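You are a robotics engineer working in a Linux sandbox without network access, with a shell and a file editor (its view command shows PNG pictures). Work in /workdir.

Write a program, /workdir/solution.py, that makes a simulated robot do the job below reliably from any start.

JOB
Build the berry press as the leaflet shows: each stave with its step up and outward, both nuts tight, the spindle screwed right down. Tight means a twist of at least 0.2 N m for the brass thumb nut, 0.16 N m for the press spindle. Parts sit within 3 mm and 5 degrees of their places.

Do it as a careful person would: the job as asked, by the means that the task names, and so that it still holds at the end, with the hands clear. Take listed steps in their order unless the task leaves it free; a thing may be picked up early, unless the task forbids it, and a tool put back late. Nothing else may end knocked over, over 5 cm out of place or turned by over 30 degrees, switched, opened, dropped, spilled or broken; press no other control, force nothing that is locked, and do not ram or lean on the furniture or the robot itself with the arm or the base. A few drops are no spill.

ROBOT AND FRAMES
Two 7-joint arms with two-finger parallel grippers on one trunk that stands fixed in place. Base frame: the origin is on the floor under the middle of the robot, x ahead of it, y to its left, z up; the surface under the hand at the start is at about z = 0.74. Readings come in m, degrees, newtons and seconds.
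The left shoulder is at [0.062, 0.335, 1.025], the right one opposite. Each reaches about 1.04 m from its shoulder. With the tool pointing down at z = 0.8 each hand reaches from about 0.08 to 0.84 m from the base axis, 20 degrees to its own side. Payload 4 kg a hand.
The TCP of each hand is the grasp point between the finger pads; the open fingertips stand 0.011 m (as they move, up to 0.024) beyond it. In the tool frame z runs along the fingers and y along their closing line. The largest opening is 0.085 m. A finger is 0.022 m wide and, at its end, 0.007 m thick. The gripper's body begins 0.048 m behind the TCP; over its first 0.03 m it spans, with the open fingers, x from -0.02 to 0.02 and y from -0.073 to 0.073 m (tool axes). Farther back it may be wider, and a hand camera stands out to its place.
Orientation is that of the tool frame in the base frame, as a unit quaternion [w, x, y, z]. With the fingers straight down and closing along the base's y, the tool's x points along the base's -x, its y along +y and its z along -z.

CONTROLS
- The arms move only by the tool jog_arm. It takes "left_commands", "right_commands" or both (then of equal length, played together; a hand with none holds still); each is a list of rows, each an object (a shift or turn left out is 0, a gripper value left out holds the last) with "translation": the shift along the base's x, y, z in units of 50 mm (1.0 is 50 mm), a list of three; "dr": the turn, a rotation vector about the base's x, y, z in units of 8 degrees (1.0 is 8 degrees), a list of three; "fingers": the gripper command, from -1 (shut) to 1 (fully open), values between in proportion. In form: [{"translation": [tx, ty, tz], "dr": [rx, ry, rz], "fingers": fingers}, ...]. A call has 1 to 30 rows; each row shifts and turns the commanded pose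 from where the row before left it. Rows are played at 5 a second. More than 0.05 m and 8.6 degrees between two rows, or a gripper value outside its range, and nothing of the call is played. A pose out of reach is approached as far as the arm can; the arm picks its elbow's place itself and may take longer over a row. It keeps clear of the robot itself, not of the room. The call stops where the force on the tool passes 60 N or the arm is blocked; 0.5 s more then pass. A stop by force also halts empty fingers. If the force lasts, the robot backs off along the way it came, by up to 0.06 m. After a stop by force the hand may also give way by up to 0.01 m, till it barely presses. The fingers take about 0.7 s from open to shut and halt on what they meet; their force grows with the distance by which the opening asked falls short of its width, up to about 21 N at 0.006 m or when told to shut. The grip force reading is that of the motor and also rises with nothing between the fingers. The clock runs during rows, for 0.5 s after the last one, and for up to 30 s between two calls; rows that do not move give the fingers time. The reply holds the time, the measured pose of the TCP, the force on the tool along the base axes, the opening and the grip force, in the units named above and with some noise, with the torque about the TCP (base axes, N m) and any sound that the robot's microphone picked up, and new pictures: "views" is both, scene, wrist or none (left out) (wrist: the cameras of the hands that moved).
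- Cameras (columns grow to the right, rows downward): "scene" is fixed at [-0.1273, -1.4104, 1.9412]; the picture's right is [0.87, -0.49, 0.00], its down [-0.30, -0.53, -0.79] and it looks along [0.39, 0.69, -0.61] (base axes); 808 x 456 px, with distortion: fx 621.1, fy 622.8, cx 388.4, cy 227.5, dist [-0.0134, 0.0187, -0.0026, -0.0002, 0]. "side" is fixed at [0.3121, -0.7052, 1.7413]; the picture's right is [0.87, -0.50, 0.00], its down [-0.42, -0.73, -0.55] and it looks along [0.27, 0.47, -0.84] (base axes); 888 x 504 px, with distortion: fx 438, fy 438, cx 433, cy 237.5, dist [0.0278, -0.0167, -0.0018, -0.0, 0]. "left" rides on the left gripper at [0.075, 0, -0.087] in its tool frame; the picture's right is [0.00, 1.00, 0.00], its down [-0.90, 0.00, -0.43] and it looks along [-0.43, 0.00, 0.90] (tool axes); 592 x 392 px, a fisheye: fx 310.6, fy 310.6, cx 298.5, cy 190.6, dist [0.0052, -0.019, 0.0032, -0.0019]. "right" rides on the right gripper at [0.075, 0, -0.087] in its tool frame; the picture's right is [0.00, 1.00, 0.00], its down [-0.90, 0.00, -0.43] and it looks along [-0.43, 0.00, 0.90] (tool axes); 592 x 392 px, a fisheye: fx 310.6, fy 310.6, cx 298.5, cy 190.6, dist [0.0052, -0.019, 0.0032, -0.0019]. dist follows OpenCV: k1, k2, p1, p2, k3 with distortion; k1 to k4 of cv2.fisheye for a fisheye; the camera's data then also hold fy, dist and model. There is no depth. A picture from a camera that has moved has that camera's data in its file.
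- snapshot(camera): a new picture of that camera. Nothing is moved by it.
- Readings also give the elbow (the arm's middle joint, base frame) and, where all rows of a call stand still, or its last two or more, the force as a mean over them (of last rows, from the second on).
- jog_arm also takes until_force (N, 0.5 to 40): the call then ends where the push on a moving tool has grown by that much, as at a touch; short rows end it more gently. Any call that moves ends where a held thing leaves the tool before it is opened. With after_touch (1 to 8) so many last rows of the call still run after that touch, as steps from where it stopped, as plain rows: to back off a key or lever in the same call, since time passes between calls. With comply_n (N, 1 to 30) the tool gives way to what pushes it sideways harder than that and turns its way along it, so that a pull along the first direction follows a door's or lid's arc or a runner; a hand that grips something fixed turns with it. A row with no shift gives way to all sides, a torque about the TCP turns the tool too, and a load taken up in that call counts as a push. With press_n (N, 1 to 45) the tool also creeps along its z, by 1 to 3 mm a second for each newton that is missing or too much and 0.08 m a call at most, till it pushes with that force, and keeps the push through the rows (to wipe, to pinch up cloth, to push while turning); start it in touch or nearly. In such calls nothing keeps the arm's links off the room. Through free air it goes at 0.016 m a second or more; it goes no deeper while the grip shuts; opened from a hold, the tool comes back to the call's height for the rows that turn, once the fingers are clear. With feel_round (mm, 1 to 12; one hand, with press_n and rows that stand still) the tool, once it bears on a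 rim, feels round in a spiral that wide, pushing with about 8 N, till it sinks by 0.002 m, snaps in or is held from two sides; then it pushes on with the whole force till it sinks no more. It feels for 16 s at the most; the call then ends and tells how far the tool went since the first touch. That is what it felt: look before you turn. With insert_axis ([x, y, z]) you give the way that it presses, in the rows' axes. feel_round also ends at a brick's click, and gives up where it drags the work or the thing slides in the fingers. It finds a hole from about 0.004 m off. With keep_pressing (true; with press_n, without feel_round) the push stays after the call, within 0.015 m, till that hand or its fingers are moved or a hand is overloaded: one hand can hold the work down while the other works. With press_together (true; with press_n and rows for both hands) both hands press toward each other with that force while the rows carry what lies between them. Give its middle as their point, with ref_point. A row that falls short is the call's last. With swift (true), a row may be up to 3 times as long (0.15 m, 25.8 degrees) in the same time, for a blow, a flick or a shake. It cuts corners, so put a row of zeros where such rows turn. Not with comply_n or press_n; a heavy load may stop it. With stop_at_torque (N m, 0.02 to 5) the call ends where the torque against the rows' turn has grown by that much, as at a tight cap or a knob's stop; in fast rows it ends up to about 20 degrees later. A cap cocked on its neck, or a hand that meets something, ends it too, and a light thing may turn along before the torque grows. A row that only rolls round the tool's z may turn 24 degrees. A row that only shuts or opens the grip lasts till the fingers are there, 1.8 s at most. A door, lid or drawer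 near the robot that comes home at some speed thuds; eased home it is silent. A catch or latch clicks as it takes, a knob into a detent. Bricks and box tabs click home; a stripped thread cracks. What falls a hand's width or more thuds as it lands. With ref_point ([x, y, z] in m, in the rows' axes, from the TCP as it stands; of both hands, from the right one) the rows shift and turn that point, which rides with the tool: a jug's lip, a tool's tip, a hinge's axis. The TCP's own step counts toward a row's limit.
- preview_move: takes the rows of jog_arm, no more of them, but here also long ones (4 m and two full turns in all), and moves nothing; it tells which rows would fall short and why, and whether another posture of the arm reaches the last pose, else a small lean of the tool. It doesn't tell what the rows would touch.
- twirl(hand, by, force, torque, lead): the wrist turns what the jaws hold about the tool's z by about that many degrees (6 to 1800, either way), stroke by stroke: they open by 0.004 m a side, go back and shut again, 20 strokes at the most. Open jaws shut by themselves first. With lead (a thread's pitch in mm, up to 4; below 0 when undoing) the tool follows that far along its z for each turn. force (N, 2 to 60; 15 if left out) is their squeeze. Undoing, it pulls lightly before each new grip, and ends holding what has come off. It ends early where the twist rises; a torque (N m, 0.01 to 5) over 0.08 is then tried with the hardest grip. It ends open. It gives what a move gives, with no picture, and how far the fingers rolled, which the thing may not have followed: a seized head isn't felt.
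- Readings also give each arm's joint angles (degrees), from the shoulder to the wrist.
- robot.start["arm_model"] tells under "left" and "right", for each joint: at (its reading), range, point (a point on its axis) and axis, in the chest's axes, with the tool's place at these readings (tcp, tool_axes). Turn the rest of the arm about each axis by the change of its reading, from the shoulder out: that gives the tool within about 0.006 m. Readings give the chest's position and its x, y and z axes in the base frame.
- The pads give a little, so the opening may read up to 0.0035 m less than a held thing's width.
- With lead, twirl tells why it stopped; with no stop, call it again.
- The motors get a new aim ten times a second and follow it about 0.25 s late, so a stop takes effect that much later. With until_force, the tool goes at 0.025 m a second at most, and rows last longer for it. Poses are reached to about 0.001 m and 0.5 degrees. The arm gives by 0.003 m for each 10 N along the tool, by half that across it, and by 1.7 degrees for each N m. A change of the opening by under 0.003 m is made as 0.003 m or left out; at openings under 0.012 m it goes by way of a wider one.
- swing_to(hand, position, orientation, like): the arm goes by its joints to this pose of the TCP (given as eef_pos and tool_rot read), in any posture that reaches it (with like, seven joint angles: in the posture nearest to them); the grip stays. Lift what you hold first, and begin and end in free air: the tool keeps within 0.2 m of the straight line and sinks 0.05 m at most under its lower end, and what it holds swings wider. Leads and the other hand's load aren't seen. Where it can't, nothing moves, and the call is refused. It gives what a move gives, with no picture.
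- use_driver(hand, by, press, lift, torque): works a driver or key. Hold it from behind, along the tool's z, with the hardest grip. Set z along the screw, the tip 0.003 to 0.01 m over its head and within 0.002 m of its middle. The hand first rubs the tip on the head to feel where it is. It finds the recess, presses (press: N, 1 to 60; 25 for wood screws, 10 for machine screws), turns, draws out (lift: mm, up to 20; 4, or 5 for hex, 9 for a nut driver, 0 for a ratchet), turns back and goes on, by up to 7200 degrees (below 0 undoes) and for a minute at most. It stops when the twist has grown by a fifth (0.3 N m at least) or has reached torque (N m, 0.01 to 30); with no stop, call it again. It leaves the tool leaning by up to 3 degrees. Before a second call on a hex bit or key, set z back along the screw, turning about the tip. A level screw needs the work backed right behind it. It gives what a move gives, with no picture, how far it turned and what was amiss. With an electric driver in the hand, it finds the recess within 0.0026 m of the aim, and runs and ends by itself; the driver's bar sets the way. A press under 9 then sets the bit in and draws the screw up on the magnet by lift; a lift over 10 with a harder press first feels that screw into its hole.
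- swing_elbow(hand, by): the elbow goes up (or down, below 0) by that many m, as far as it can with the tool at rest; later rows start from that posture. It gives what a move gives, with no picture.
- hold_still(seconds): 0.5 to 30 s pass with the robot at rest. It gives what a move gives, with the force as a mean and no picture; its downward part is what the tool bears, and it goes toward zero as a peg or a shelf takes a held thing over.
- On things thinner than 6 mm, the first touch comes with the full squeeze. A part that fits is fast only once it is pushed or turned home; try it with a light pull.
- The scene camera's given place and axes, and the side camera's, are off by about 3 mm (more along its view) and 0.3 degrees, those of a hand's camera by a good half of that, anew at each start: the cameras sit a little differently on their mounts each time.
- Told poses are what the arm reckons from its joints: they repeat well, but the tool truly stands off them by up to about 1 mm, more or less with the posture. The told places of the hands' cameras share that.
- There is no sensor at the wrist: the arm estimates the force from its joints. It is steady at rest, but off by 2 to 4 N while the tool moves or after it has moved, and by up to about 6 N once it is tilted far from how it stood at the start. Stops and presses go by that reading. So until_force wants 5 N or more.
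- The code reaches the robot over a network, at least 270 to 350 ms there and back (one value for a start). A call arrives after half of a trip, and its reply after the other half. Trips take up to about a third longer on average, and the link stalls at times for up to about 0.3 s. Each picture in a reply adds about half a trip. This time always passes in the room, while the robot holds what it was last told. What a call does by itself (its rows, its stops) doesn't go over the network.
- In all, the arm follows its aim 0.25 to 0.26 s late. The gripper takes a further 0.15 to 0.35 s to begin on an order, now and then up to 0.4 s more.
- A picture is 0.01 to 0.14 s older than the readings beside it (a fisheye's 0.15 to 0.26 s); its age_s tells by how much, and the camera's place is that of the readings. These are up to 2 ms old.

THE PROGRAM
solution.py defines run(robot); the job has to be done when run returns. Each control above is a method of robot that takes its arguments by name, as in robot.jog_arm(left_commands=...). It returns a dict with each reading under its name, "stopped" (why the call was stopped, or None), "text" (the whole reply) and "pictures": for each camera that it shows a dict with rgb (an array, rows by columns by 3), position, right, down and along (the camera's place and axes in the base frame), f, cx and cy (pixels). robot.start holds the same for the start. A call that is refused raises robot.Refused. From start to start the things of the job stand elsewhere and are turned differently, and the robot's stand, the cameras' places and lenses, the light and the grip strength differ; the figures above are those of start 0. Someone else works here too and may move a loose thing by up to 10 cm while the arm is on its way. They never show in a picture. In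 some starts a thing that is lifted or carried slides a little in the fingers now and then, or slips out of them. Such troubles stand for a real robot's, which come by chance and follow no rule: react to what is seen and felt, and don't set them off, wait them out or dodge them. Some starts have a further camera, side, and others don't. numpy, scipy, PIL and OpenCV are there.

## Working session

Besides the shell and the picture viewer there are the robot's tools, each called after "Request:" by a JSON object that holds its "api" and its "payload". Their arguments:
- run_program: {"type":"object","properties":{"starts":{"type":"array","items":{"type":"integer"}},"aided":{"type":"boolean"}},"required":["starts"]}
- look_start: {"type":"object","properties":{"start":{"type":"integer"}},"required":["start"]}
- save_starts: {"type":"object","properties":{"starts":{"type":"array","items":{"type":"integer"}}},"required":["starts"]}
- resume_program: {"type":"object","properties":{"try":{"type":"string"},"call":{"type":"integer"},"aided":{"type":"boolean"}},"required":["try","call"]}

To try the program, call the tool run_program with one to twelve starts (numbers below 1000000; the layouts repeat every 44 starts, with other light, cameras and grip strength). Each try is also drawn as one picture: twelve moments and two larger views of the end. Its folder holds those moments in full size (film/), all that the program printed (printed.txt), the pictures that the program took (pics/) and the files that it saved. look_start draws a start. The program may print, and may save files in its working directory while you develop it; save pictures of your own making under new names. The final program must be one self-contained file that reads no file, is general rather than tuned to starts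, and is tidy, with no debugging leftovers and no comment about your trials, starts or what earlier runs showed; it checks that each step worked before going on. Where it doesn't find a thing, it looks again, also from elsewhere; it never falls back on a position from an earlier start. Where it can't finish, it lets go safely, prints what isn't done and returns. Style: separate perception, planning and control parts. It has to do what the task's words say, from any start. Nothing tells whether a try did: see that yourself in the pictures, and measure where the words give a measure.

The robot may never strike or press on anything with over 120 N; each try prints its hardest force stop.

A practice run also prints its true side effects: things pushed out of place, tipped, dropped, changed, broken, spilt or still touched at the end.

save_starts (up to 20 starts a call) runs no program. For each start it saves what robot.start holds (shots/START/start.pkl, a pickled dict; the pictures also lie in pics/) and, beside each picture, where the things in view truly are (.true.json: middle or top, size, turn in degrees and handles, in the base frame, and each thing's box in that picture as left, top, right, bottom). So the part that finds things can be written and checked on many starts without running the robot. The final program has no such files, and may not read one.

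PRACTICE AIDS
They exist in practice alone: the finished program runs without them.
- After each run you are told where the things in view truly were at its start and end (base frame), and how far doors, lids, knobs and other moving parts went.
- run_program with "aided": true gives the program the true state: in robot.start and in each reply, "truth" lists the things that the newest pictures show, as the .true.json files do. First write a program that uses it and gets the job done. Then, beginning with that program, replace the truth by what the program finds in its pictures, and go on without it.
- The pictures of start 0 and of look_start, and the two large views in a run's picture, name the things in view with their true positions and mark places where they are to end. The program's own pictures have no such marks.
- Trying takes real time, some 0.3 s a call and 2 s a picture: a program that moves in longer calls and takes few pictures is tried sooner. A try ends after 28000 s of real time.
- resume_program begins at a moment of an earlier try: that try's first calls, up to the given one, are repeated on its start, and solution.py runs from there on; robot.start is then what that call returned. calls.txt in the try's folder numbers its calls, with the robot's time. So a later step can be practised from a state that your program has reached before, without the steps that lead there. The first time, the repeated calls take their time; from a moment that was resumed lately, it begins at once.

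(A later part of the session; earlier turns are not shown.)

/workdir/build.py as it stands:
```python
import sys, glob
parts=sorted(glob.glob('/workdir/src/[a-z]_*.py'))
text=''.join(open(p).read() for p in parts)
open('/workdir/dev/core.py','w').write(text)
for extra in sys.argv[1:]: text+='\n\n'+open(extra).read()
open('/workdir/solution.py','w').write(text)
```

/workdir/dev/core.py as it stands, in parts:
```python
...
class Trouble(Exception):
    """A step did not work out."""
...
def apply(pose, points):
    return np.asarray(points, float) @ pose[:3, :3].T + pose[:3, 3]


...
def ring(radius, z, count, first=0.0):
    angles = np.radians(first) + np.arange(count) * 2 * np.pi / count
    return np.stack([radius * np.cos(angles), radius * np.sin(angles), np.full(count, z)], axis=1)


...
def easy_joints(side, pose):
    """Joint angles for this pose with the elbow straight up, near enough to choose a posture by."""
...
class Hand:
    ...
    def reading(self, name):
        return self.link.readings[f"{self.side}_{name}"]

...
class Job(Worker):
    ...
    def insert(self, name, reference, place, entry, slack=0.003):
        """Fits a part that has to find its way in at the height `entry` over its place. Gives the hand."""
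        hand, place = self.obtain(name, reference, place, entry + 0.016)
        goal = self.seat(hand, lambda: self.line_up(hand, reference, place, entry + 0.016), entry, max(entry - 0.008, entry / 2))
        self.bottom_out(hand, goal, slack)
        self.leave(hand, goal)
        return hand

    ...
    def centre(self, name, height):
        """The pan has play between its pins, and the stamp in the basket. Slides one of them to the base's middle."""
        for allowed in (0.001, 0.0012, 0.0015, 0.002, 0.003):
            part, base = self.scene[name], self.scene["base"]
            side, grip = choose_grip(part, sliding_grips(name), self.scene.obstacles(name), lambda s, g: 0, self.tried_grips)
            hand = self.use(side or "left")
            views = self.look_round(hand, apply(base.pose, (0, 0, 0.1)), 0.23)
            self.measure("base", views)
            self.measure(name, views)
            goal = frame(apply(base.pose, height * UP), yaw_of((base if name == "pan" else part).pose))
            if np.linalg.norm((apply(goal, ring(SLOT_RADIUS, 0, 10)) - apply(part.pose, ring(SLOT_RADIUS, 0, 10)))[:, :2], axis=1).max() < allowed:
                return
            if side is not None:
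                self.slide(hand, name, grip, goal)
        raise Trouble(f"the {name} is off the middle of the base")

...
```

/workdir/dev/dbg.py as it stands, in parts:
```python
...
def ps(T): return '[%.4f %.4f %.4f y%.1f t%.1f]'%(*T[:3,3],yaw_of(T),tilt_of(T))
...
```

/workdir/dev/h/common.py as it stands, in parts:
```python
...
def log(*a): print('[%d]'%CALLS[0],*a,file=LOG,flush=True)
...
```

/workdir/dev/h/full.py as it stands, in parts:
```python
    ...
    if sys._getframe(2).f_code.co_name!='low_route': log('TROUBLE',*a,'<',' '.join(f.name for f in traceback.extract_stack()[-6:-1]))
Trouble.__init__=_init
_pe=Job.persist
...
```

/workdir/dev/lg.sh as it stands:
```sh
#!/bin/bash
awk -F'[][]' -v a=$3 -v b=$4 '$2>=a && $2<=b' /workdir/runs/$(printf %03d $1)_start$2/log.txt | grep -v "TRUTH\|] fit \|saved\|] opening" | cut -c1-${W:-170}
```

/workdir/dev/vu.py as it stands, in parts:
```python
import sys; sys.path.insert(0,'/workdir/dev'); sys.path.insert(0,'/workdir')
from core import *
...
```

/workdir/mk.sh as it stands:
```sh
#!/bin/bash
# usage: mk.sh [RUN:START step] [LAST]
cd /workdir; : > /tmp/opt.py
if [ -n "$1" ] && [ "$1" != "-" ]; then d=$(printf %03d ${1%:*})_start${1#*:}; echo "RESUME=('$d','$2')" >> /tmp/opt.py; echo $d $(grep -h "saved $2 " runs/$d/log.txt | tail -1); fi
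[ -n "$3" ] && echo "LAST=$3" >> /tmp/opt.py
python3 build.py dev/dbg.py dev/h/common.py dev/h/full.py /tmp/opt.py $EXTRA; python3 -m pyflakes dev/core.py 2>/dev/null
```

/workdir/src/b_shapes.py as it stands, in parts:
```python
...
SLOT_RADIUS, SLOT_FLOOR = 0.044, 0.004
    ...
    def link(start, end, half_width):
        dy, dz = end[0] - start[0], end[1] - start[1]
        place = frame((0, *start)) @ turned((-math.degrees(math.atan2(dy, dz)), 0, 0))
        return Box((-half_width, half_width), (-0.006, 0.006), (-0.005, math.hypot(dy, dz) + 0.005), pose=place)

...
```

```bash
cd /workdir; cat src/e_planning.py
```

```text
# =====================================================================================
# Planning
# =====================================================================================

SHOULDER = {"left": np.array([0.06, 0.33, 1.025]), "right": np.array([0.06, -0.33, 1.025])}
UPPER_ARM, FOREARM, WRIST_TO_TCP = 0.4208, 0.3143, 0.3095
POINTING_DOWN = np.diag([1.0, -1.0, -1.0, 1.0])


def tool_pose(position, yaw, lean=(0, 0, 0)):
    """The tool pointing down with its camera toward `yaw`, then leant by a level rotation vector."""
    return frame(position) @ turned(lean) @ frame(yaw=yaw) @ POINTING_DOWN


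def leaning(toward, angle):
    """The lean that makes the fingers point toward this bearing."""
    return angle * heading(toward - 90)


def lean_and_yaw(pose):
    axis = np.cross(-UP, pose[:3, 2])
    lean = unit(axis) * math.degrees(math.atan2(np.linalg.norm(axis), -pose[2, 2]))
    return lean, yaw_of(turned(-lean) @ pose)


def wrist_of(pose):
    return pose[:3, 3] - WRIST_TO_TCP * pose[:3, 2]


def azimuth(side, position):
    return bearing(position - SHOULDER[side])


def unwound_yaw(side, pose):
    """The tool's yaw, counted so that turning between two such values never meets the wrist's end."""
    middle = azimuth(side, wrist_of(pose))
    return middle + wrap(lean_and_yaw(pose)[1] - middle)


def line_between(side, start, end, pace):
    """Poses along a straight move, each within one row's limits of the one before."""
    lean_a, lean_b = lean_and_yaw(start)[0], lean_and_yaw(end)[0]
    yaw_a, yaw_b = unwound_yaw(side, start), unwound_yaw(side, end)
    if abs(wrap(yaw_b - yaw_a)) < 15:
        yaw_b = yaw_a + wrap(yaw_b - yaw_a)
    turn = abs(yaw_b - yaw_a) + np.linalg.norm(lean_b - lean_a)
    way = end[:3, 3] - start[:3, 3]
    count = max(1, math.ceil(np.linalg.norm(way) / pace - 1e-6), math.ceil(turn / 8.0))
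    return [tool_pose(start[:3, 3] + t * way, yaw_a + t * (yaw_b - yaw_a), lean_a + t * (lean_b - lean_a))
            for t in np.arange(1, count + 1) / count]


def easy_joints(side, pose):
    """Joint angles for this pose with the elbow straight up, near enough to choose a posture by."""
    span = wrist_of(pose) - SHOULDER[side]
    length = min(np.linalg.norm(span), UPPER_ARM + FOREARM - 1e-6)
    rise = math.degrees(math.atan2(span[2], math.hypot(span[0], span[1])))
    at_shoulder = math.acos(np.clip((UPPER_ARM ** 2 + length ** 2 - FOREARM ** 2) / (2 * UPPER_ARM * length), -1, 1))
    at_elbow = math.acos(np.clip((UPPER_ARM ** 2 + FOREARM ** 2 - length ** 2) / (2 * UPPER_ARM * FOREARM), -1, 1))
    shoulder, elbow = 90 - rise - math.degrees(at_shoulder), 180 - math.degrees(at_elbow)
    rest = inverse(frame(yaw=bearing(span)) @ turned((0, shoulder + elbow, 0))) @ pose @ frame(yaw=180)
    bend = math.degrees(math.acos(np.clip(rest[2, 2], -1, 1)))
    roll = bearing(rest[:3, 2])
    if abs(roll) > 110:
        roll, bend = wrap(roll + 180), -bend
    twist = yaw_of(inverse(frame(yaw=roll) @ turned((0, bend, 0))) @ rest)
    sign = 1 if side == "left" else -1
    return [-sign * bearing(span), shoulder, 0.0, elbow, sign * roll, bend, sign * twist]


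def strain(side, pose):
    """0 for an easy pose, growing toward the arm's limits; 1 or more where it is out of reach."""
    joints = easy_joints(side, pose)
    length = np.linalg.norm(wrist_of(pose) - SHOULDER[side])
    return max(0.0, (length - 0.66) / 0.062, (joints[3] - 130) / 14, (abs(joints[5]) - 98) / 15,
               (20 - joints[5]) / 15, (abs(joints[6]) - 120) / 45, (joints[0] - 48) / 18, (-joints[0] - 70) / 50)


def effort(side, pose):
    """How little the arm likes this pose; infinite out of reach or with the tool nearly level."""
    load = strain(side, pose) if pose[2, 2] < -0.3 else 1
    if load >= 1:
        return math.inf
    turn = wrap(lean_and_yaw(pose)[1] - azimuth(side, wrist_of(pose)))
    return load ** 2 + 0.3 * (turn / 180) ** 2 + 0.3 * ((180 - tilt_of(pose)) / 45) ** 2


def clearance(body, pose, points):
    """The least distance of a body, given in the frame of the tool at `pose`, from the points and the table."""
    local = apply(inverse(pose), points)
    local = local[(np.abs(local[:, :2]).max(axis=1) < 0.16) & (local[:, 2] < 0.16)]
    room = body.at(pose @ body.pose).surface(0.03)[:, 2].min() - TABLE_Z
    return min(room, body.distance(local).min()) if len(local) else room


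def within_reach(side, pose):
    inward = -0.01 * heading(azimuth(side, wrist_of(pose)))
    for _ in range(30):
        if np.linalg.norm(wrist_of(pose) - SHOULDER[side]) < 0.718:
            break
        pose = shifted(pose, inward)
    return pose


def eased(side, pose):
    """A pose at this height that the arm reaches; if need be, the fingers swing outward for it."""
    lean, yaw = lean_and_yaw(pose)
    outward = leaning(azimuth(side, place_of(pose)), 15)
    poses = [within_reach(side, tool_pose(place_of(pose), yaw, lean + share * (outward - lean))) for share in (0, 0.3, 0.6, 1)]
    return next((pose for pose in poses if strain(side, pose) < 1), poses[0])


CRUISE, SKIM = POST_HEIGHT + 0.015, 0.055


def at_height(body, pose, height):
    """The pose, raised or lowered till the body's lowest point is this high over the table."""
    return raised(pose, TABLE_Z + height - body.at(pose @ body.pose).surface(0.03)[:, 2].min())


def route(side, start, end, body, points, cruise=CRUISE, margin=0.02):
    """Corners of a way from start to end that keeps the body off the points: up, across and down.
    A long way passes over all loose things, since they may have been moved."""
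    def passable(a, b, room):
        return all(strain(side, pose) < 1.1 and clearance(body, pose, points) >= room
                   for pose in line_between(side, a, b, 0.015))

    def corner(pose, height):
        return eased(side, raised(pose, max(0.0, height - pose[2, 3])))

    lowest = min(start[2, 3], end[2, 3])
    cruising = max(lowest, *(at_height(body, pose, cruise)[2, 3] * (gap(start, end) > 0.15) for pose in (start, end)))
    if cruising == lowest and clearance(body, start, points) >= margin and passable(start, end, margin):
        return [end]
    near_start, near_end = (min(0.004, clearance(body, pose, points) - 0.001) for pose in (start, end))
    for room, first in ((margin, cruising), (0.4 * margin, lowest)):
        for height in np.arange(first, 1.16, 0.02):
            a, b = corner(start, height), corner(end, height)
            if (clearance(body, a, points) >= room and clearance(body, b, points) >= room and passable(a, b, room)
                    and passable(start, a, near_start) and passable(b, end, near_end)):
                return [a, b, end]
    raise NoWay("there is no free way for the hand")


def low_route(side, stops, body, points):
    """A way along these stops that keeps low wherever the table is bare."""
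    stations = [at_height(body, pose, SKIM) for a, b in zip(stops, stops[1:]) for pose in (a, *line_between(side, a, b, 0.02))]
    corners = [stops[0]]
    for free, run in itertools.groupby(stations, lambda pose: strain(side, pose) < 1 and clearance(body, pose, points) > 0.03):
        run = list(run)
        if free and gap(run[0], run[-1]) > 0.07:
            corners += route(side, corners[-1], run[0], body, points, 0) + run[2:-1:2] + run[-1:]
    return corners[1:] + route(side, corners[-1], stops[-1], body, points, 0)


def load_route(side, start, end, body, points):
    """A way for a load. It keeps low, so that a fall does little harm, and goes round what would take it far up."""
    detours = sorted((shifted(end, offset) for offset in ring(0.18, 0, 12)), key=lambda pose: gap(start, pose))
    ways = []
    for stops in ([start, end], *([start, detour, end] for detour in detours)):
        with contextlib.suppress(NoWay):
            way = low_route(side, stops, body, points)
            ways.append((max(pose[2, 3] for pose in way) + 0.002 * len(ways), way))
            if ways[-1][0] < max(start[2, 3], end[2, 3]) + 0.11:
                break
    if not ways:
        raise NoWay("there is no free way for the load")
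    return min(ways, key=lambda pair: pair[0])[1]


LOOKOUTS = ((0.36, 0.5, 30), (0.68, 0.44, 25), (0.68, 0.12, 25), (0.52, 0.28, 25), (0.36, 0.15, 30))


def lookouts(side, attempt):
    """Poses from which a hand sees its half of the table; they differ from attempt to attempt."""
    sign = 1 if side == "left" else -1
    back, aside, yaw = ((0, 0, 0), (0.04, 0.08, 25), (0.02, -0.07, -25))[attempt % 3]
    return [tool_pose((x - back * (x > 0.4), sign * (y + aside), 1.07), sign * yaw, leaning(0, lean)) for x, y, lean in LOOKOUTS]


def viewpoint(point, yaw, lean, distance):
    """The tool pose whose camera has the point in sight at this distance, clear of the fingers."""
    return tool_pose(point, yaw, lean) @ frame((0.225 * distance - 0.075, 0, 0.087 - 0.974 * distance))


def choose_viewpoint(side, point, turn, distance, body, points):
    """A viewpoint with the camera turned by `turn` from the far side of the point."""
    toward = azimuth(side, point)
    poses = [(viewpoint(point, toward + turn, leaning(toward, lean), distance + more), more)
             for lean in (0, 12, 24, 36) for more in (0, 0.03, 0.06, 0.1)]
    for cost, pose in sorted(((effort(side, pose) + 4 * more, pose) for pose, more in poses), key=lambda pair: pair[0]):
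        if math.isfinite(cost) and clearance(body, pose, points) > 0.021:
            return pose
    raise NoWay(f"the {side} hand has no room to look")


def choose_side_view(side, point, across, body, points, things):
    """A viewpoint with a low, free sight of the point, as square as may be to the bearing `across`; or None."""
    options = []
    for aside, lean, turn, distance in itertools.product(range(-75, 76, 25), (35, 45, 55), (0, -60, 60, -90, 90), (0.2, 0.25)):
        toward = azimuth(side, point) + aside
        pose = viewpoint(point, toward + turn, leaning(toward, lean), distance)
        sight = unit(point - place_of(pose @ CAMERA))
        options.append((effort(side, pose) + 2 * sight[2] ** 2 + (sight @ heading(across)) ** 2 + 2 * distance, pose))
    for cost, pose in sorted(options, key=lambda option: option[0]):
        eye = place_of(pose @ CAMERA)
        if (math.isfinite(cost) and clearance(body, pose, points) > 0.04
                and all(thing.entries(eye, (point - eye)[None]).min() > 0.97 for thing in things)):
            return pose
    return None


class Grip:
    """A tool pose in a part's frame. The tool's axis runs through `centre`, leant about the closing
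    line, and the fingertips end `beyond` it, or up to `give` less where something is in their way.
    The fingers come `play` wider than the part is there."""

    def __init__(self, centre, beyond, yaw, lean, width, play, give=0.001):
        self.pose = backed(tool_pose(centre, yaw, leaning(yaw, lean)), fingertip(width) - beyond)
        self.width, self.opening, self.loose, self.give = width, width + play, width + min(play, 0.009), give

    def purchase(self, surface):
        """How far the fingertips reach past the first of these points of the part that both pads bear on."""
        x, y, z = apply(inverse(self.pose), surface).T
        return min((fingertip(self.width) - z[(np.abs(x) < 0.0105) & (np.abs(y - side * self.width / 2) < 0.0005)]).max(initial=0)
                   for side in (-1, 1))

    def drawn_back(self, by):
        grip = copy.copy(self)
        grip.pose, grip.give = backed(self.pose, by), self.give - by
        return grip

    def off_table(self, pose):
        """This grip of a part at `pose`, drawn back till the fingertips clear the table."""
        tool, side = pose @ self.pose, self.opening / 2 + 0.0075
        tips = apply(tool, [(x, y, fingertip(self.width)) for x in (-0.011, 0.011) for y in (-side, side)])
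        return self.drawn_back(max(0.0, TABLE_Z + TIP_HEIGHT - tips[:, 2].min()) / max(-tool[2, 2], 0.01))


TIP_HEIGHT = 0.0025
ALL_ROUND = range(0, 360, 30)
LEANS = range(-180, 180, 15)
HOOP_MIDDLE = HOOP_RADIUS - HOOP_WALL / 2


def pan_grips():
    """Grips across the pan's plate. A finger is wider than a slot, so it leans and only its corner dips in."""
    depth, grips = 0.0075, []
    for yaw, lean in itertools.product(range(18, 360, 36), (30, -30, 40, -40)):
        angle = math.radians(lean)
        ahead = math.copysign(0.011, lean) * math.cos(angle) - depth / math.tan(2 * angle)
        tips = ahead * heading(yaw) + (PAN_PLATE - depth + 0.011 * abs(math.sin(angle))) * UP
        grips.append(Grip(tips, 0, yaw, lean, 0.075, 0.006))
    return grips


def sliding_grips(kind):
    """Grips with which the pan or the stamp can be slid about in its place."""
    if kind == "pan":
        return [Grip((0.09, 0, 0.012), 0.007, yaw, lean, 0.011, 0.014) for yaw in (0, 180) for lean in (0, 15, -15)]
    return fitting_grips(kind)


def fitting_grips(kind):
    """Grips with which a part can be put into its place."""
    if kind == "pan":
        return pan_grips()
    if kind == "stave":
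        return [Grip((TAB_MIDDLE, 0, STAVE_STEP + 0.003), 0, yaw, 0, 0.007, 0.012) for yaw in (-90, 90)]
    if kind == "hoop":
        return [Grip(HOOP_MIDDLE * heading(a) + 0.009 * UP, 0, a + turn, 0, HOOP_WALL, 0.012)
                for a in ALL_ROUND for turn in (-90, 90)]
    if kind == "stamp":
        return [Grip((0, 0, STAMP_HEIGHT - 0.008), 0.01, yaw, 0, 0.028, 0.014) for yaw in ALL_ROUND]
    if kind == "post":
        return [Grip((0, 0, POST_HEIGHT - 0.025), 0.01, yaw, lean, 0.03, 0.016) for yaw in ALL_ROUND for lean in (0, 20)]
    if kind == "beam":
        return [Grip(TIP_HEIGHT * UP, 0, yaw, 0, 0.034, 0.016, 0.004) for yaw in (0, 180)]
    if kind == "nut":
        return [Grip(TIP_HEIGHT * UP, 0, yaw, 0, 0.026, 0.014, 0.002) for yaw in ALL_ROUND]
    return [Grip((0, 0, 0.036), 0.006, yaw, sign * lean, 0.012, 0.012, 0.0125)
            for yaw, sign in ((0, 1), (180, -1)) for lean in (45, 52, 60, 70)]


def holds(kind):
    """Where the fingers can hold a part: each a frame with y along their closing line,
    how far they reach beyond its origin, and the width."""
    if kind == "stave":
        return [(frame(z * UP, yaw), 0.006, width) for z in (0.065, 0.045, 0.02)
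                for yaw, width in ((0, 0.02), (180, 0.02), (90, 0.012), (-90, 0.012))]
    if kind == "hoop":
        return [(frame(HOOP_MIDDLE * heading(a) + 0.011 * UP, a + turn), 0.0085, HOOP_WALL) for a in ALL_ROUND for turn in (-90, 90)]
    if kind == "stamp":
        return [(frame(z * UP, yaw), 0.01, 0.028) for z in (0.065, 0.04) for yaw in ALL_ROUND]
    if kind == "post":
        return [(frame(z * UP, yaw), 0.01, 0.03) for z in (0.09, 0.062, 0.03) for yaw in ALL_ROUND]
    if kind == "beam":
        return [(frame((x, 0, BEAM_HEIGHT / 2), yaw) @ turned((roll, 0, 0)), 0.0085, width)
                for x in (0, -0.025, 0.025) for yaw in (0, 180) for roll, width in ((0, 0.034), (90, BEAM_HEIGHT))]
    if kind == "nut":
        return [(frame(0.01 * UP, yaw), 0.0075, 0.026) for yaw in ALL_ROUND]
    return [(frame(z * UP, yaw), 0.006, width) for yaw in (0, 180)
            for z, width in ((0.046, 0.012), (0.035, 0.012), (0.022, 0.012), (0.01, 0.012), (BAR_Z, BAR_LENGTH))]


@functools.lru_cache(maxsize=None)
def moving_grips(kind):
    """Grips with which a part can be set down elsewhere. Leaning ones reach farther, and they can turn it over."""
    if kind == "pan":
        return pan_grips()
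    part, grips = Thing(kind, np.eye(4)), []
    coarse, fine = part.surface(0.005), part.surface(0.0015)
    asides = (0, -0.005, 0.005, -0.009, 0.009) if kind == "nut" else (0,)
    for (hold, beyond, width), lean, aside, play in itertools.product(holds(kind), LEANS, asides, (0.014, 0.007)):
        grip = Grip((0, 0, 0), beyond, 0, lean, width, play)
        grip.pose = hold @ grip.pose @ frame((aside, 0, 0))
        grip.give = min(0.0125, grip.purchase(fine) - 0.004)
        if grip.give >= 0 and gripper(grip.pose, grip.opening).distance(coarse).min() > 0.002:
            grips.append(grip)
    return grips


def has_room(pose, opening, points, room=0.003):
    """Whether the hand can stand at this pose and come to it along its axis."""
    hand = gripper(np.eye(4), opening)
    return all(clearance(hand, backed(pose, by), points) >= (room if by else 0.5 * room) for by in (0, 0.02, 0.05))


def choose_goal(side, grip, goals, rise, points, extras=0.0, turn=0.0):
    """The index of the easiest goal for a part in this grip, and its cost. The part comes down
    by `rise` and is then turned by `turn` about its axis."""
    costs = np.array([max(effort(side, pose @ grip.pose) for pose in (raised(goal, rise), goal, goal @ frame(yaw=turn)))
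                      for goal in goals])
    costs += extras
    for index in np.argsort(costs):
        pose = goals[index] @ grip.pose
        if math.isfinite(costs[index]) and all(has_room(raised(pose, by), grip.loose, points) for by in (0, 0.04, 0.09)):
            return index, costs[index]
    return None, math.inf


def choose_grip(thing, grips, points, follow_up, tried):
    """The hand and grip that take the thing most easily. `follow_up(side, grip)` is the cost of what comes after.
    A grip costs more for each like one that has been `tried`, given as a side and a tool pose."""
    options = []
    for side, full in itertools.product(SHOULDER, grips):
        grip = full.off_table(thing.pose)
        if grip.give >= 0:
            pose = thing.pose @ grip.pose
            like = sum(hand == side and gap(pose, other) < 0.012 and np.linalg.norm(rotation_between(pose, other)) < 12
                       for hand, other in tried)
            options.append((max(effort(side, pose), effort(side, raised(pose, 0.03))) + 20 * (full.give - grip.give)
                            + 20 * max(0.0, 0.012 - grip.opening + grip.width) + 0.5 * like
                            + 0.7 * (strain(side, within_reach(side, raised(pose, 0.2))) > 1.05), side, grip))
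    best, weighed = (math.inf, None, None), 0
    for cost, side, deepest in sorted(options, key=lambda option: option[0]):
        if cost >= best[0] or weighed >= 24:
            break
        for back in np.arange(0, deepest.give + 1e-6, 0.003):
            grip = deepest.drawn_back(back)
            pose = thing.pose @ grip.pose
            if has_room(pose, grip.opening, points):
                cramped = max(0.0, 0.012 - gripper(pose, grip.opening).distance(points).min()) / 0.03
                total = cost + 20 * back + cramped + follow_up(side, grip)
                weighed += math.isfinite(total)
                if total < best[0]:
                    best = (total, side, grip)
                break
    return best[1:]


def handy_rests(kind):
    """How a part is best set down: the usual way, else halfway there, else upside down. Each is a list of like poses."""
    return [REST_POSES[kind][:1], *(turns_of(rest, kind) for rest in REST_POSES[kind][1:] if tilt_of(rest) > 60)]


def free_spots(side, thing, rests, points, table, count=4):
    """Handy poses on the bare table for a thing in one of these rests, and what each costs.
    A part on its side lies across the arm's way, so that the hand can lean toward either end of it."""
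    places = CELLS[::7, ::7].reshape(-1, 2)
    reach = np.linalg.norm(places - SHOULDER[side][:2], axis=1)
    places, reach = (values[(reach > 0.3) & (reach < 0.62)] for values in (places, reach))
    tree, yaws, costs = cKDTree(points[:, :2]), np.array(ALL_ROUND), []
    roomy = 0.07 if rests[0] is REST_POSES[thing.kind][0] else 0.15
    for yaw in yaws:
        footprint = places[:, None] + np.unique(thing.at(frame(yaw=yaw) @ rests[0]).surface(0.02)[:, :2].round(3), axis=0)
        room = tree.query(footprint, distance_upper_bound=roomy)[0].min(axis=1)
        cost = (10 * np.maximum(0, roomy - room) + 3 * np.maximum(0, reach - 0.52)
                + 0.7 * np.linalg.norm(places - thing.pose[:2, 3], axis=1))
        away = np.degrees(np.arctan2(*(places - SHOULDER[side][:2]).T[::-1]))
        askew = np.abs(np.abs(wrap(yaw - away)) - 90) * (45 < tilt_of(rests[0]) < 135)
        costs.append(np.where((room > 0.02) & (inset(table, footprint).min(axis=1) > 0.025) & (askew < 35), cost, np.inf))
    costs, spots, extras = np.array(costs), [], []
    for _ in range(count):
        index = costs.min(axis=0).argmin()
        for (yaw, cost), rest in itertools.product(zip(yaws, costs[:, index]), rests):
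            if math.isfinite(cost):
                spots.append(frame((*places[index], TABLE_Z), yaw) @ rest)
                extras.append(cost)
        costs[:, np.linalg.norm(places - places[index], axis=1) < 0.07] = np.inf
    return spots, np.array(extras)


def plan_move(thing, points, kept_clear, table, tried):
    """Hand, grip and goal for setting a part down in a handier place, upright if that can be done; or None."""
    for rests in handy_rests(thing.kind):
        spots = {side: free_spots(side, thing, rests, np.vstack([points, kept_clear]), table) for side in SHOULDER}

        def placing(side, grip):
            return choose_goal(side, grip, spots[side][0], 0.04, points, spots[side][1])

        grips = [max((grip.off_table(raised(rest, TABLE_Z)) for rest in rests), key=lambda grip: grip.give)
                 for grip in moving_grips(thing.kind)]
        side, grip = choose_grip(thing, grips, points, lambda s, g: placing(s, g)[1], tried)
        if side is not None:
            return side, grip, spots[side][0][placing(side, grip)[0]]
    return None


def plan_drag(thing, points, table):
    """A hand, a pose with its shut fingers on top of a part, and a shift that gives the part more room."""
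    surface, tree = thing.surface(0.005), cKDTree(points)
    over = surface[:, 2] - 0.2 * np.linalg.norm((surface - middle_of(thing))[:, :2], axis=1)
    tops = []
    for point in surface[np.argsort(-over)]:
        if len(tops) < 5 and all(np.linalg.norm((point - top)[:2]) > 0.015 for top in tops):
            tops.append(point)
    options = []
    for shift in (*ring(0.035, 0, 12), *ring(0.07, 0, 12)):
        start, *way, end = (tree.query(surface + share * shift)[0].min() for share in np.linspace(0, 1, 6))
        if inset(table, surface + shift).min() > 0.04:
            worth = 30 * min(end, 0.04) - 200 * max(0.0, start - min(way))
            options += [(0.1 * rank - worth, top, shift) for rank, top in enumerate(tops)]
    for _, top, shift in sorted(options, key=lambda option: option[0]):
        hands = [(side, backed(tool_pose(top, yaw, leaning(azimuth(side, top), lean)), fingertip(0) + 0.003))
                 for side, yaw, lean in itertools.product(SHOULDER, ALL_ROUND, (0, 20))]
        for side, pose in sorted(hands, key=lambda hand: effort(*hand)):
            if (math.isfinite(effort(side, pose) + effort(side, shifted(pose, shift)))
                    and all(has_room(shifted(pose, share * shift), 0, points) for share in (0, 0.5, 1))):
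                return side, pose, shift
    raise Trouble(f"no hand can get at the {thing.kind}")


def plan_put_away(side, load, grip, points, table):
    """A goal on the table for a part that is in the hand."""
    thing = load.at(frame(SHOULDER[side] + (0.42, 0, 0)))
    for rests in handy_rests(load.kind):
        spots, costs = free_spots(side, thing, rests, points, table)
        index = choose_goal(side, grip, spots, 0.04, points, costs)[0]
        if index is not None:
            return spots[index]
    raise Trouble(f"there is no room to put the {load.kind} down")


CARRY_HEIGHT = 0.045


def in_the_way(scene, site):
    """The things that the base would meet on its way to a site, or that would stand too close to it there."""
    base = scene["base"]
    board = Thing("base", base.pose, [Box((-0.08, 0.08), (-0.125, 0.125), (-0.1, 0.3))])
    names = []
    for name, thing in scene.things.items():
        if name == "base" or name in scene.fitted or gap(thing.pose, site) > 0.6:
            continue
        points = thing.surface(0.02)
        tall = points[:, 2].max() > TABLE_Z + CARRY_HEIGHT - 0.012
        start = board.distance(points).min()
        passing = min(board.at(blend(base.pose, site, share)).distance(points).min() for share in (0.1, 0.2, 0.35, 0.5, 0.7, 0.85))
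        if board.at(site).distance(points).min() < (0.035 if tall else 0.025) or (tall and passing < min(0.015, start - 0.002)):
            names.append(name)
    return names


def choose_site(scene):
    """Where the base is to stand so that both hands can work on it, and what has to make way for that."""
    base, options = scene["base"], []
    corners = [(x, y, 0) for x in (-0.08, 0.08) for y in (-0.125, 0.125)]
    sites = [frame((x, y, TABLE_Z), yaw_of(base.pose) + turn) for x in np.arange(0.42, 0.58, 0.01)
             for y in np.arange(-0.1, 0.101, 0.02) for turn in (0, -15, 15, -30, 30, -50, 50, -70, 70)]
    for site in [base.pose, *sites]:
        stretch = max(gap(site @ rod, frame(shoulder)) for rod in RODS for shoulder in SHOULDER.values())
        if stretch < 0.665 and inset(scene.table, apply(site, corners)).min() > 0.008:
            turn = abs(wrap(yaw_of(site) - yaw_of(base.pose)))
            options.append(((max(0.0, stretch - 0.595) / 0.035) ** 2 + 2 * gap(site, base.pose) + (turn / 60) ** 2
                            + 0.3 * (site is not base.pose), site))
    best = (math.inf, None, None)
    for cost, site in sorted(options, key=lambda option: option[0]):
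        if cost >= best[0]:
            break
        names = [] if site is base.pose else in_the_way(scene, site)
        total = cost + sum({"pan": 1.0, "block": math.inf, "rack": math.inf, "leaflet": math.inf}.get(name, 0.3) for name in names)
        if total < best[0]:
            best = (total, site, names)
    if best[1] is None:
        raise Trouble("there is no place for the base within reach")
    return best[1:]


def plan_carry(base, site, points):
    """For each hand, a grip on one of the base's rods that serves all the way to the site."""
    stations = [base.pose, raised(base.pose, CARRY_HEIGHT), raised(blend(base.pose, site, 0.5), CARRY_HEIGHT),
                raised(site, CARRY_HEIGHT)]

    def choices(side, rod):
        grips = [Grip(apply(rod, (0, 0, ROD_TOP - 0.02)), 0.025, yaw, lean, 0.008, 0.024)
                 for yaw in ALL_ROUND for lean in (0, 15, -15, 30, -30)]
        costs = [max(effort(side, pose @ grip.pose) for pose in stations) for grip in grips]
        return [(costs[k], grips[k]) for k in np.argsort(costs)[:16] if math.isfinite(costs[k])
                and all(has_room(pose @ grips[k].pose, grips[k].opening, points, 0.012) for pose in (base.pose, site))]

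    def crossing(left, right):
        return max(0.0, *((pose @ (right - left))[1, 3] for pose in stations))

    pairs = [(a[0] + b[0] + 4 * crossing(*rods), a[1], b[1]) for rods in (RODS, RODS[::-1])
             for a, b in itertools.product(choices("left", rods[0]), choices("right", rods[1]))]
    for _, left, right in sorted(pairs, key=lambda pair: pair[0]):
        if all(gripper(backed(left.pose, by), left.opening).distance(
                gripper(backed(right.pose, by), right.opening).surface(0.015)).min() > 0.05 for by in (0, 0.06)):
            return {"left": left, "right": right}
    raise Trouble("the hands cannot carry the base")
```

```bash
cd /workdir; dev/lg.sh 66 48 570 582; sed -n 574,582p runs/066_start48/calls.txt | cut -c1-260; echo; dev/lg.sh 66 44 445 456;  sed -n 448,456p runs/066_start44/calls.txt | cut -c1-260; cat dev/dbg.py | head -80
```

```text
[571] presence post 0.53
[571] == step 18 the beam
[577] locate base 2 [ 0.3 -0.9  0. ][0.  0.  0.2] 0.72 631 <measure
[580] TROUBLE the right hand falls short of its aim < obtain take reach_for travel move
[581] touch [0. 0. 0.] False went 0.0 [0.2391 0.4999 1.0786 y44.8 t179.7] [0.5 1.  1.2]
[582] touch [0. 0. 0.] False went 0.0 [0.3422 -0.6001 0.9213 y-64.8 t179.6] [0.2 2.5 0.2]
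574 1281.8 s jog_arm
575 1283.1 s jog_arm
576 1286.6 s jog_arm
577 1287.9 s jog_arm
578 1289.9 s jog_arm
579 1295.1 s jog_arm
580 1296.1 s jog_arm
581 1297.2 s jog_arm
582 1298.3 s jog_arm

[445] touch [ -0.   -0.  -14.2] True went -8.0 [0.4704 -0.0859 0.7722 y-106.4 t0.1] [1.  2.3 0.5]
[448] presence stave 0.84
[448] == step 14 the hoop
[448] plan_move hoop [0.8893 0.2472 0.7400 y-1.3 t0.0] -> ('left', '[0.5570 0.1920 0.7400 y-60.0 t0.0]')
[452] locate hoop 1 [-2.2  2.1  0. ][ 0.   0.  -0.6] 0.91 242 <measure
[454] TROUBLE the left hand falls short of its aim < obtain set_aside take reach_for move
[455] touch [ 0.  0. 40.] False went 41.0 [0.8663 0.2988 0.8256 y-1.9 t150.2] [0.3 2.1 1.8]
448 965.5 s jog_arm
449 972.0 s jog_arm
450 973.8 s jog_arm
451 979.0 s jog_arm
452 980.3 s jog_arm
453 981.5 s jog_arm
454 982.5 s jog_arm
455 985.1 s jog_arm
456 990.6 s jog_arm
import pickle
np.set_printoptions(suppress=True,linewidth=200)
def ps(T): return '[%.4f %.4f %.4f y%.1f t%.1f]'%(*T[:3,3],yaw_of(T),tilt_of(T))
def dps(A,B):
    D=inverse(A)@B; return str(np.round(D[:3,3]*1000,1))+str(np.round(rotation_between(np.eye(4),D),1))
def st(h,tag=''):
    print(tag,h.side[0],np.round(place_of(h.pose),4),'e',np.round((h.pose-h.aim)[:3,3]*1000,1),'F',h.force,'T',h.reading('ft_torque'),'w',h.opening,h.reading('gripper_force'),'t',h.link.readings['clock'])
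_n=[0]
def keep(v,tag,things=()):
    _n[0]+=1
    pickle.dump({'rgb':v.rgb.astype(np.uint8),'focal':v.focal,'centre':v.centre,'dist':v.dist,'tool':v.tool,'opening':v.opening,'mount':v.mount,'things':[(t.kind,t.pose) for t in things]},open('v%03d_%s.pkl'%(_n[0],tag),'wb'))
    return v
def truth(link,name):
    return [t for t in link.readings.get('truth',[]) if name in t['name']]
```

```bash
cd /workdir; cat > /tmp/ed2.py <<'EOF'
import sys; sys.path.insert(0,'/workdir/dev'); from ed import *
sub('h','''        for allowed in (0.001, 0.0012, 0.0015, 0.002, 0.003):
''','''        marks = ring(SLOT_RADIUS, 0, 10)
        for allowed in (0.001, 0.0012, 0.0015, 0.002, 0.003):
''')
sub('h','''(apply(goal, ring(SLOT_RADIUS, 0, 10)) - apply(part.pose, ring(SLOT_RADIUS, 0, 10)))''','''(apply(goal, marks) - apply(part.pose, marks))''')
EOF
python3 /tmp/ed2.py
python3 - <<'EOF'
p='/workdir/dev/h/full.py'
s=open(p).read()
s=s.replace("""Trouble.__init__=_init""","""    if 'falls short' in a[0]:
        h=sys._getframe(1).f_locals['self']; log('SHORT',ps(h.pose),'want',ps(sys._getframe(1).f_locals['targets'][-1]),h.reading('joint angles'),np.round(easy_joints(h.side,h.pose)),repr(h.link.readings['text'][:300]))
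Trouble.__init__=_init""")
open(p,'w').write(s)
EOF
cat dev/h/common.py; ./mk.sh
```

```text
import time,os
def tb(link,*names):
    r=link.call('snapshot',camera='scene')
    print([(t['centre'],t['yaw'],t['tilt']) for t in r.get('truth',[]) if any(n in t['name'] for n in names)])
def view_pose(point,yaw,h,back=0.03):
    return tool_pose(np.array([point[0],point[1],h])-back*heading(yaw),yaw)
CALLS=[0]; JOB=[None]; LOG=open('log.txt','w'); T0=time.time()
def log(*a): print('[%d]'%CALLS[0],*a,file=LOG,flush=True)
def say(*a): print('[%d]'%CALLS[0],*a); log(*a)
_call=Link.call
def call(self,control,**k):
    CALLS[0]+=1
    r=_call(self,control,**k)
    if r.get('stopped') and 'as much as was asked' not in r['stopped']: log('STOP',control,r['stopped'])
    if r.get('sound') or 'sound' in r['text'] or 'heard' in r['text']: log('SOUND',[l for l in r['text'].split('\n') if 'sound' in l or 'heard' in l])
    return r
Link.call=call
_look=Hand.look
def look(self):
    v=_look(self); j=JOB[0]; _n[0]=CALLS[0]-1
    keep(v,self.side[0],(j.scene.others()+[h.carried if h is not self else h.load.at(v.tool@h.load.pose) for h in j.hands.values() if h.load]) if j else [])
    return v
Hand.look=look
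_fit=fit_pose
def fit_pose(thing,views,*a,**k):
    f=_fit(thing,views,*a,**k); log('fit',thing.kind,dps(thing.pose,f.pose),'%.2f'%f.support,f.count); return f
_touch=Hand.touch
def touch(self,way,*a,**k):
    z=self.pose[2,3]; r=_touch(self,way,*a,**k); log('touch',np.round(np.array(way)*1000,1),r,'went %.1f'%(1000*(self.pose[2,3]-z)),ps(self.carried.pose) if self.load else ps(self.pose),self.force); return r
Hand.touch=touch
def save(job,tag):
    d=dict(calls=CALLS[0],things={n:(t.kind,t.pose) for n,t in job.scene.things.items()},
           hands={s:dict(aim=h.aim,mount=h.mount,load=h.load and (h.load.kind,h.load.pose),name=h.load_name,grip=h.grip and h.grip.__dict__) for s,h in job.hands.items()},
           scene={k:v for k,v in job.scene.__dict__.items() if k!='things'},
           job={k:v for k,v in job.__dict__.items() if k not in('link','hands','scene')})
    pickle.dump(d,open('s_%s.pkl'%tag,'wb')); log('saved',tag,'clock',job.link.readings['clock'],'real %.0f'%(time.time()-T0))
def restore(job,run,tag):
    import glob
    d=pickle.load(open('/workdir/runs/%s/s_%s.pkl'%(run,tag),'rb')); CALLS[0]=d['calls']; JOB[0]=job
    job.scene.things={n:Thing(k,p) for n,(k,p) in d['things'].items()}; job.scene.__dict__.update(d['scene']); job.__dict__.update(d['job'])
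    for s,e in d['hands'].items():
        h=job.hands[s]; h.aim,h.mount,h.load_name=e['aim'],e['mount'],e['name']; h.load=e['load'] and Thing(*e['load'])
        if e['grip']: h.grip=Grip.__new__(Grip); h.grip.__dict__.update(e['grip'])
def held_fit(job,hand,free=(0.002,0.002,0.002,3,3,3),z=0.012):
    v=hand.look()
    t=hand.load.at(v.tool@hand.load.pose)
    f=fit_outline(t,[v],free,job.scene.others(),CONTRAST.get(t.kind),(8,4,3,2),v.tool@frame((0,0,z)))
    return v,f
def txt(r): say(r['text'][:r['text'].find('clock')] if 'clock' in r['text'] else r['text'], r.get('stopped'))
def brief(r): return {k:v for k,v in r.items() if k not in('text','pictures','truth') and not k.startswith(('left','right','chest'))}
def nutz(hand,base,y,guess):
    v=hand.look()
    n=Thing('nut',base.pose@frame((0,y,ROD_TOP+guess)),[Tube(0.0128,(0.001,0.0135),'brass')])
    f=fit_outline(n,[v],(0.0003,0.0003,0.006,0,0,0),(),None,(8,5,3,2)); z=f.pose[2,3]-TABLE_Z-ROD_TOP; say('nut z %.1f %.2f'%(z*1000,f.support)); return z
def spfit(job,hands,guess,free=(0.001,0.001,0.005,2,2,8)):
    vs=[h.look() for h in hands]
    f=fit_outline(Thing('spindle',guess),vs,free,job.scene.others('spindle'),None,(10,6,4,3,2)); say('spindle',ps(f.pose),'%.2f'%f.support); return f.pose
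```

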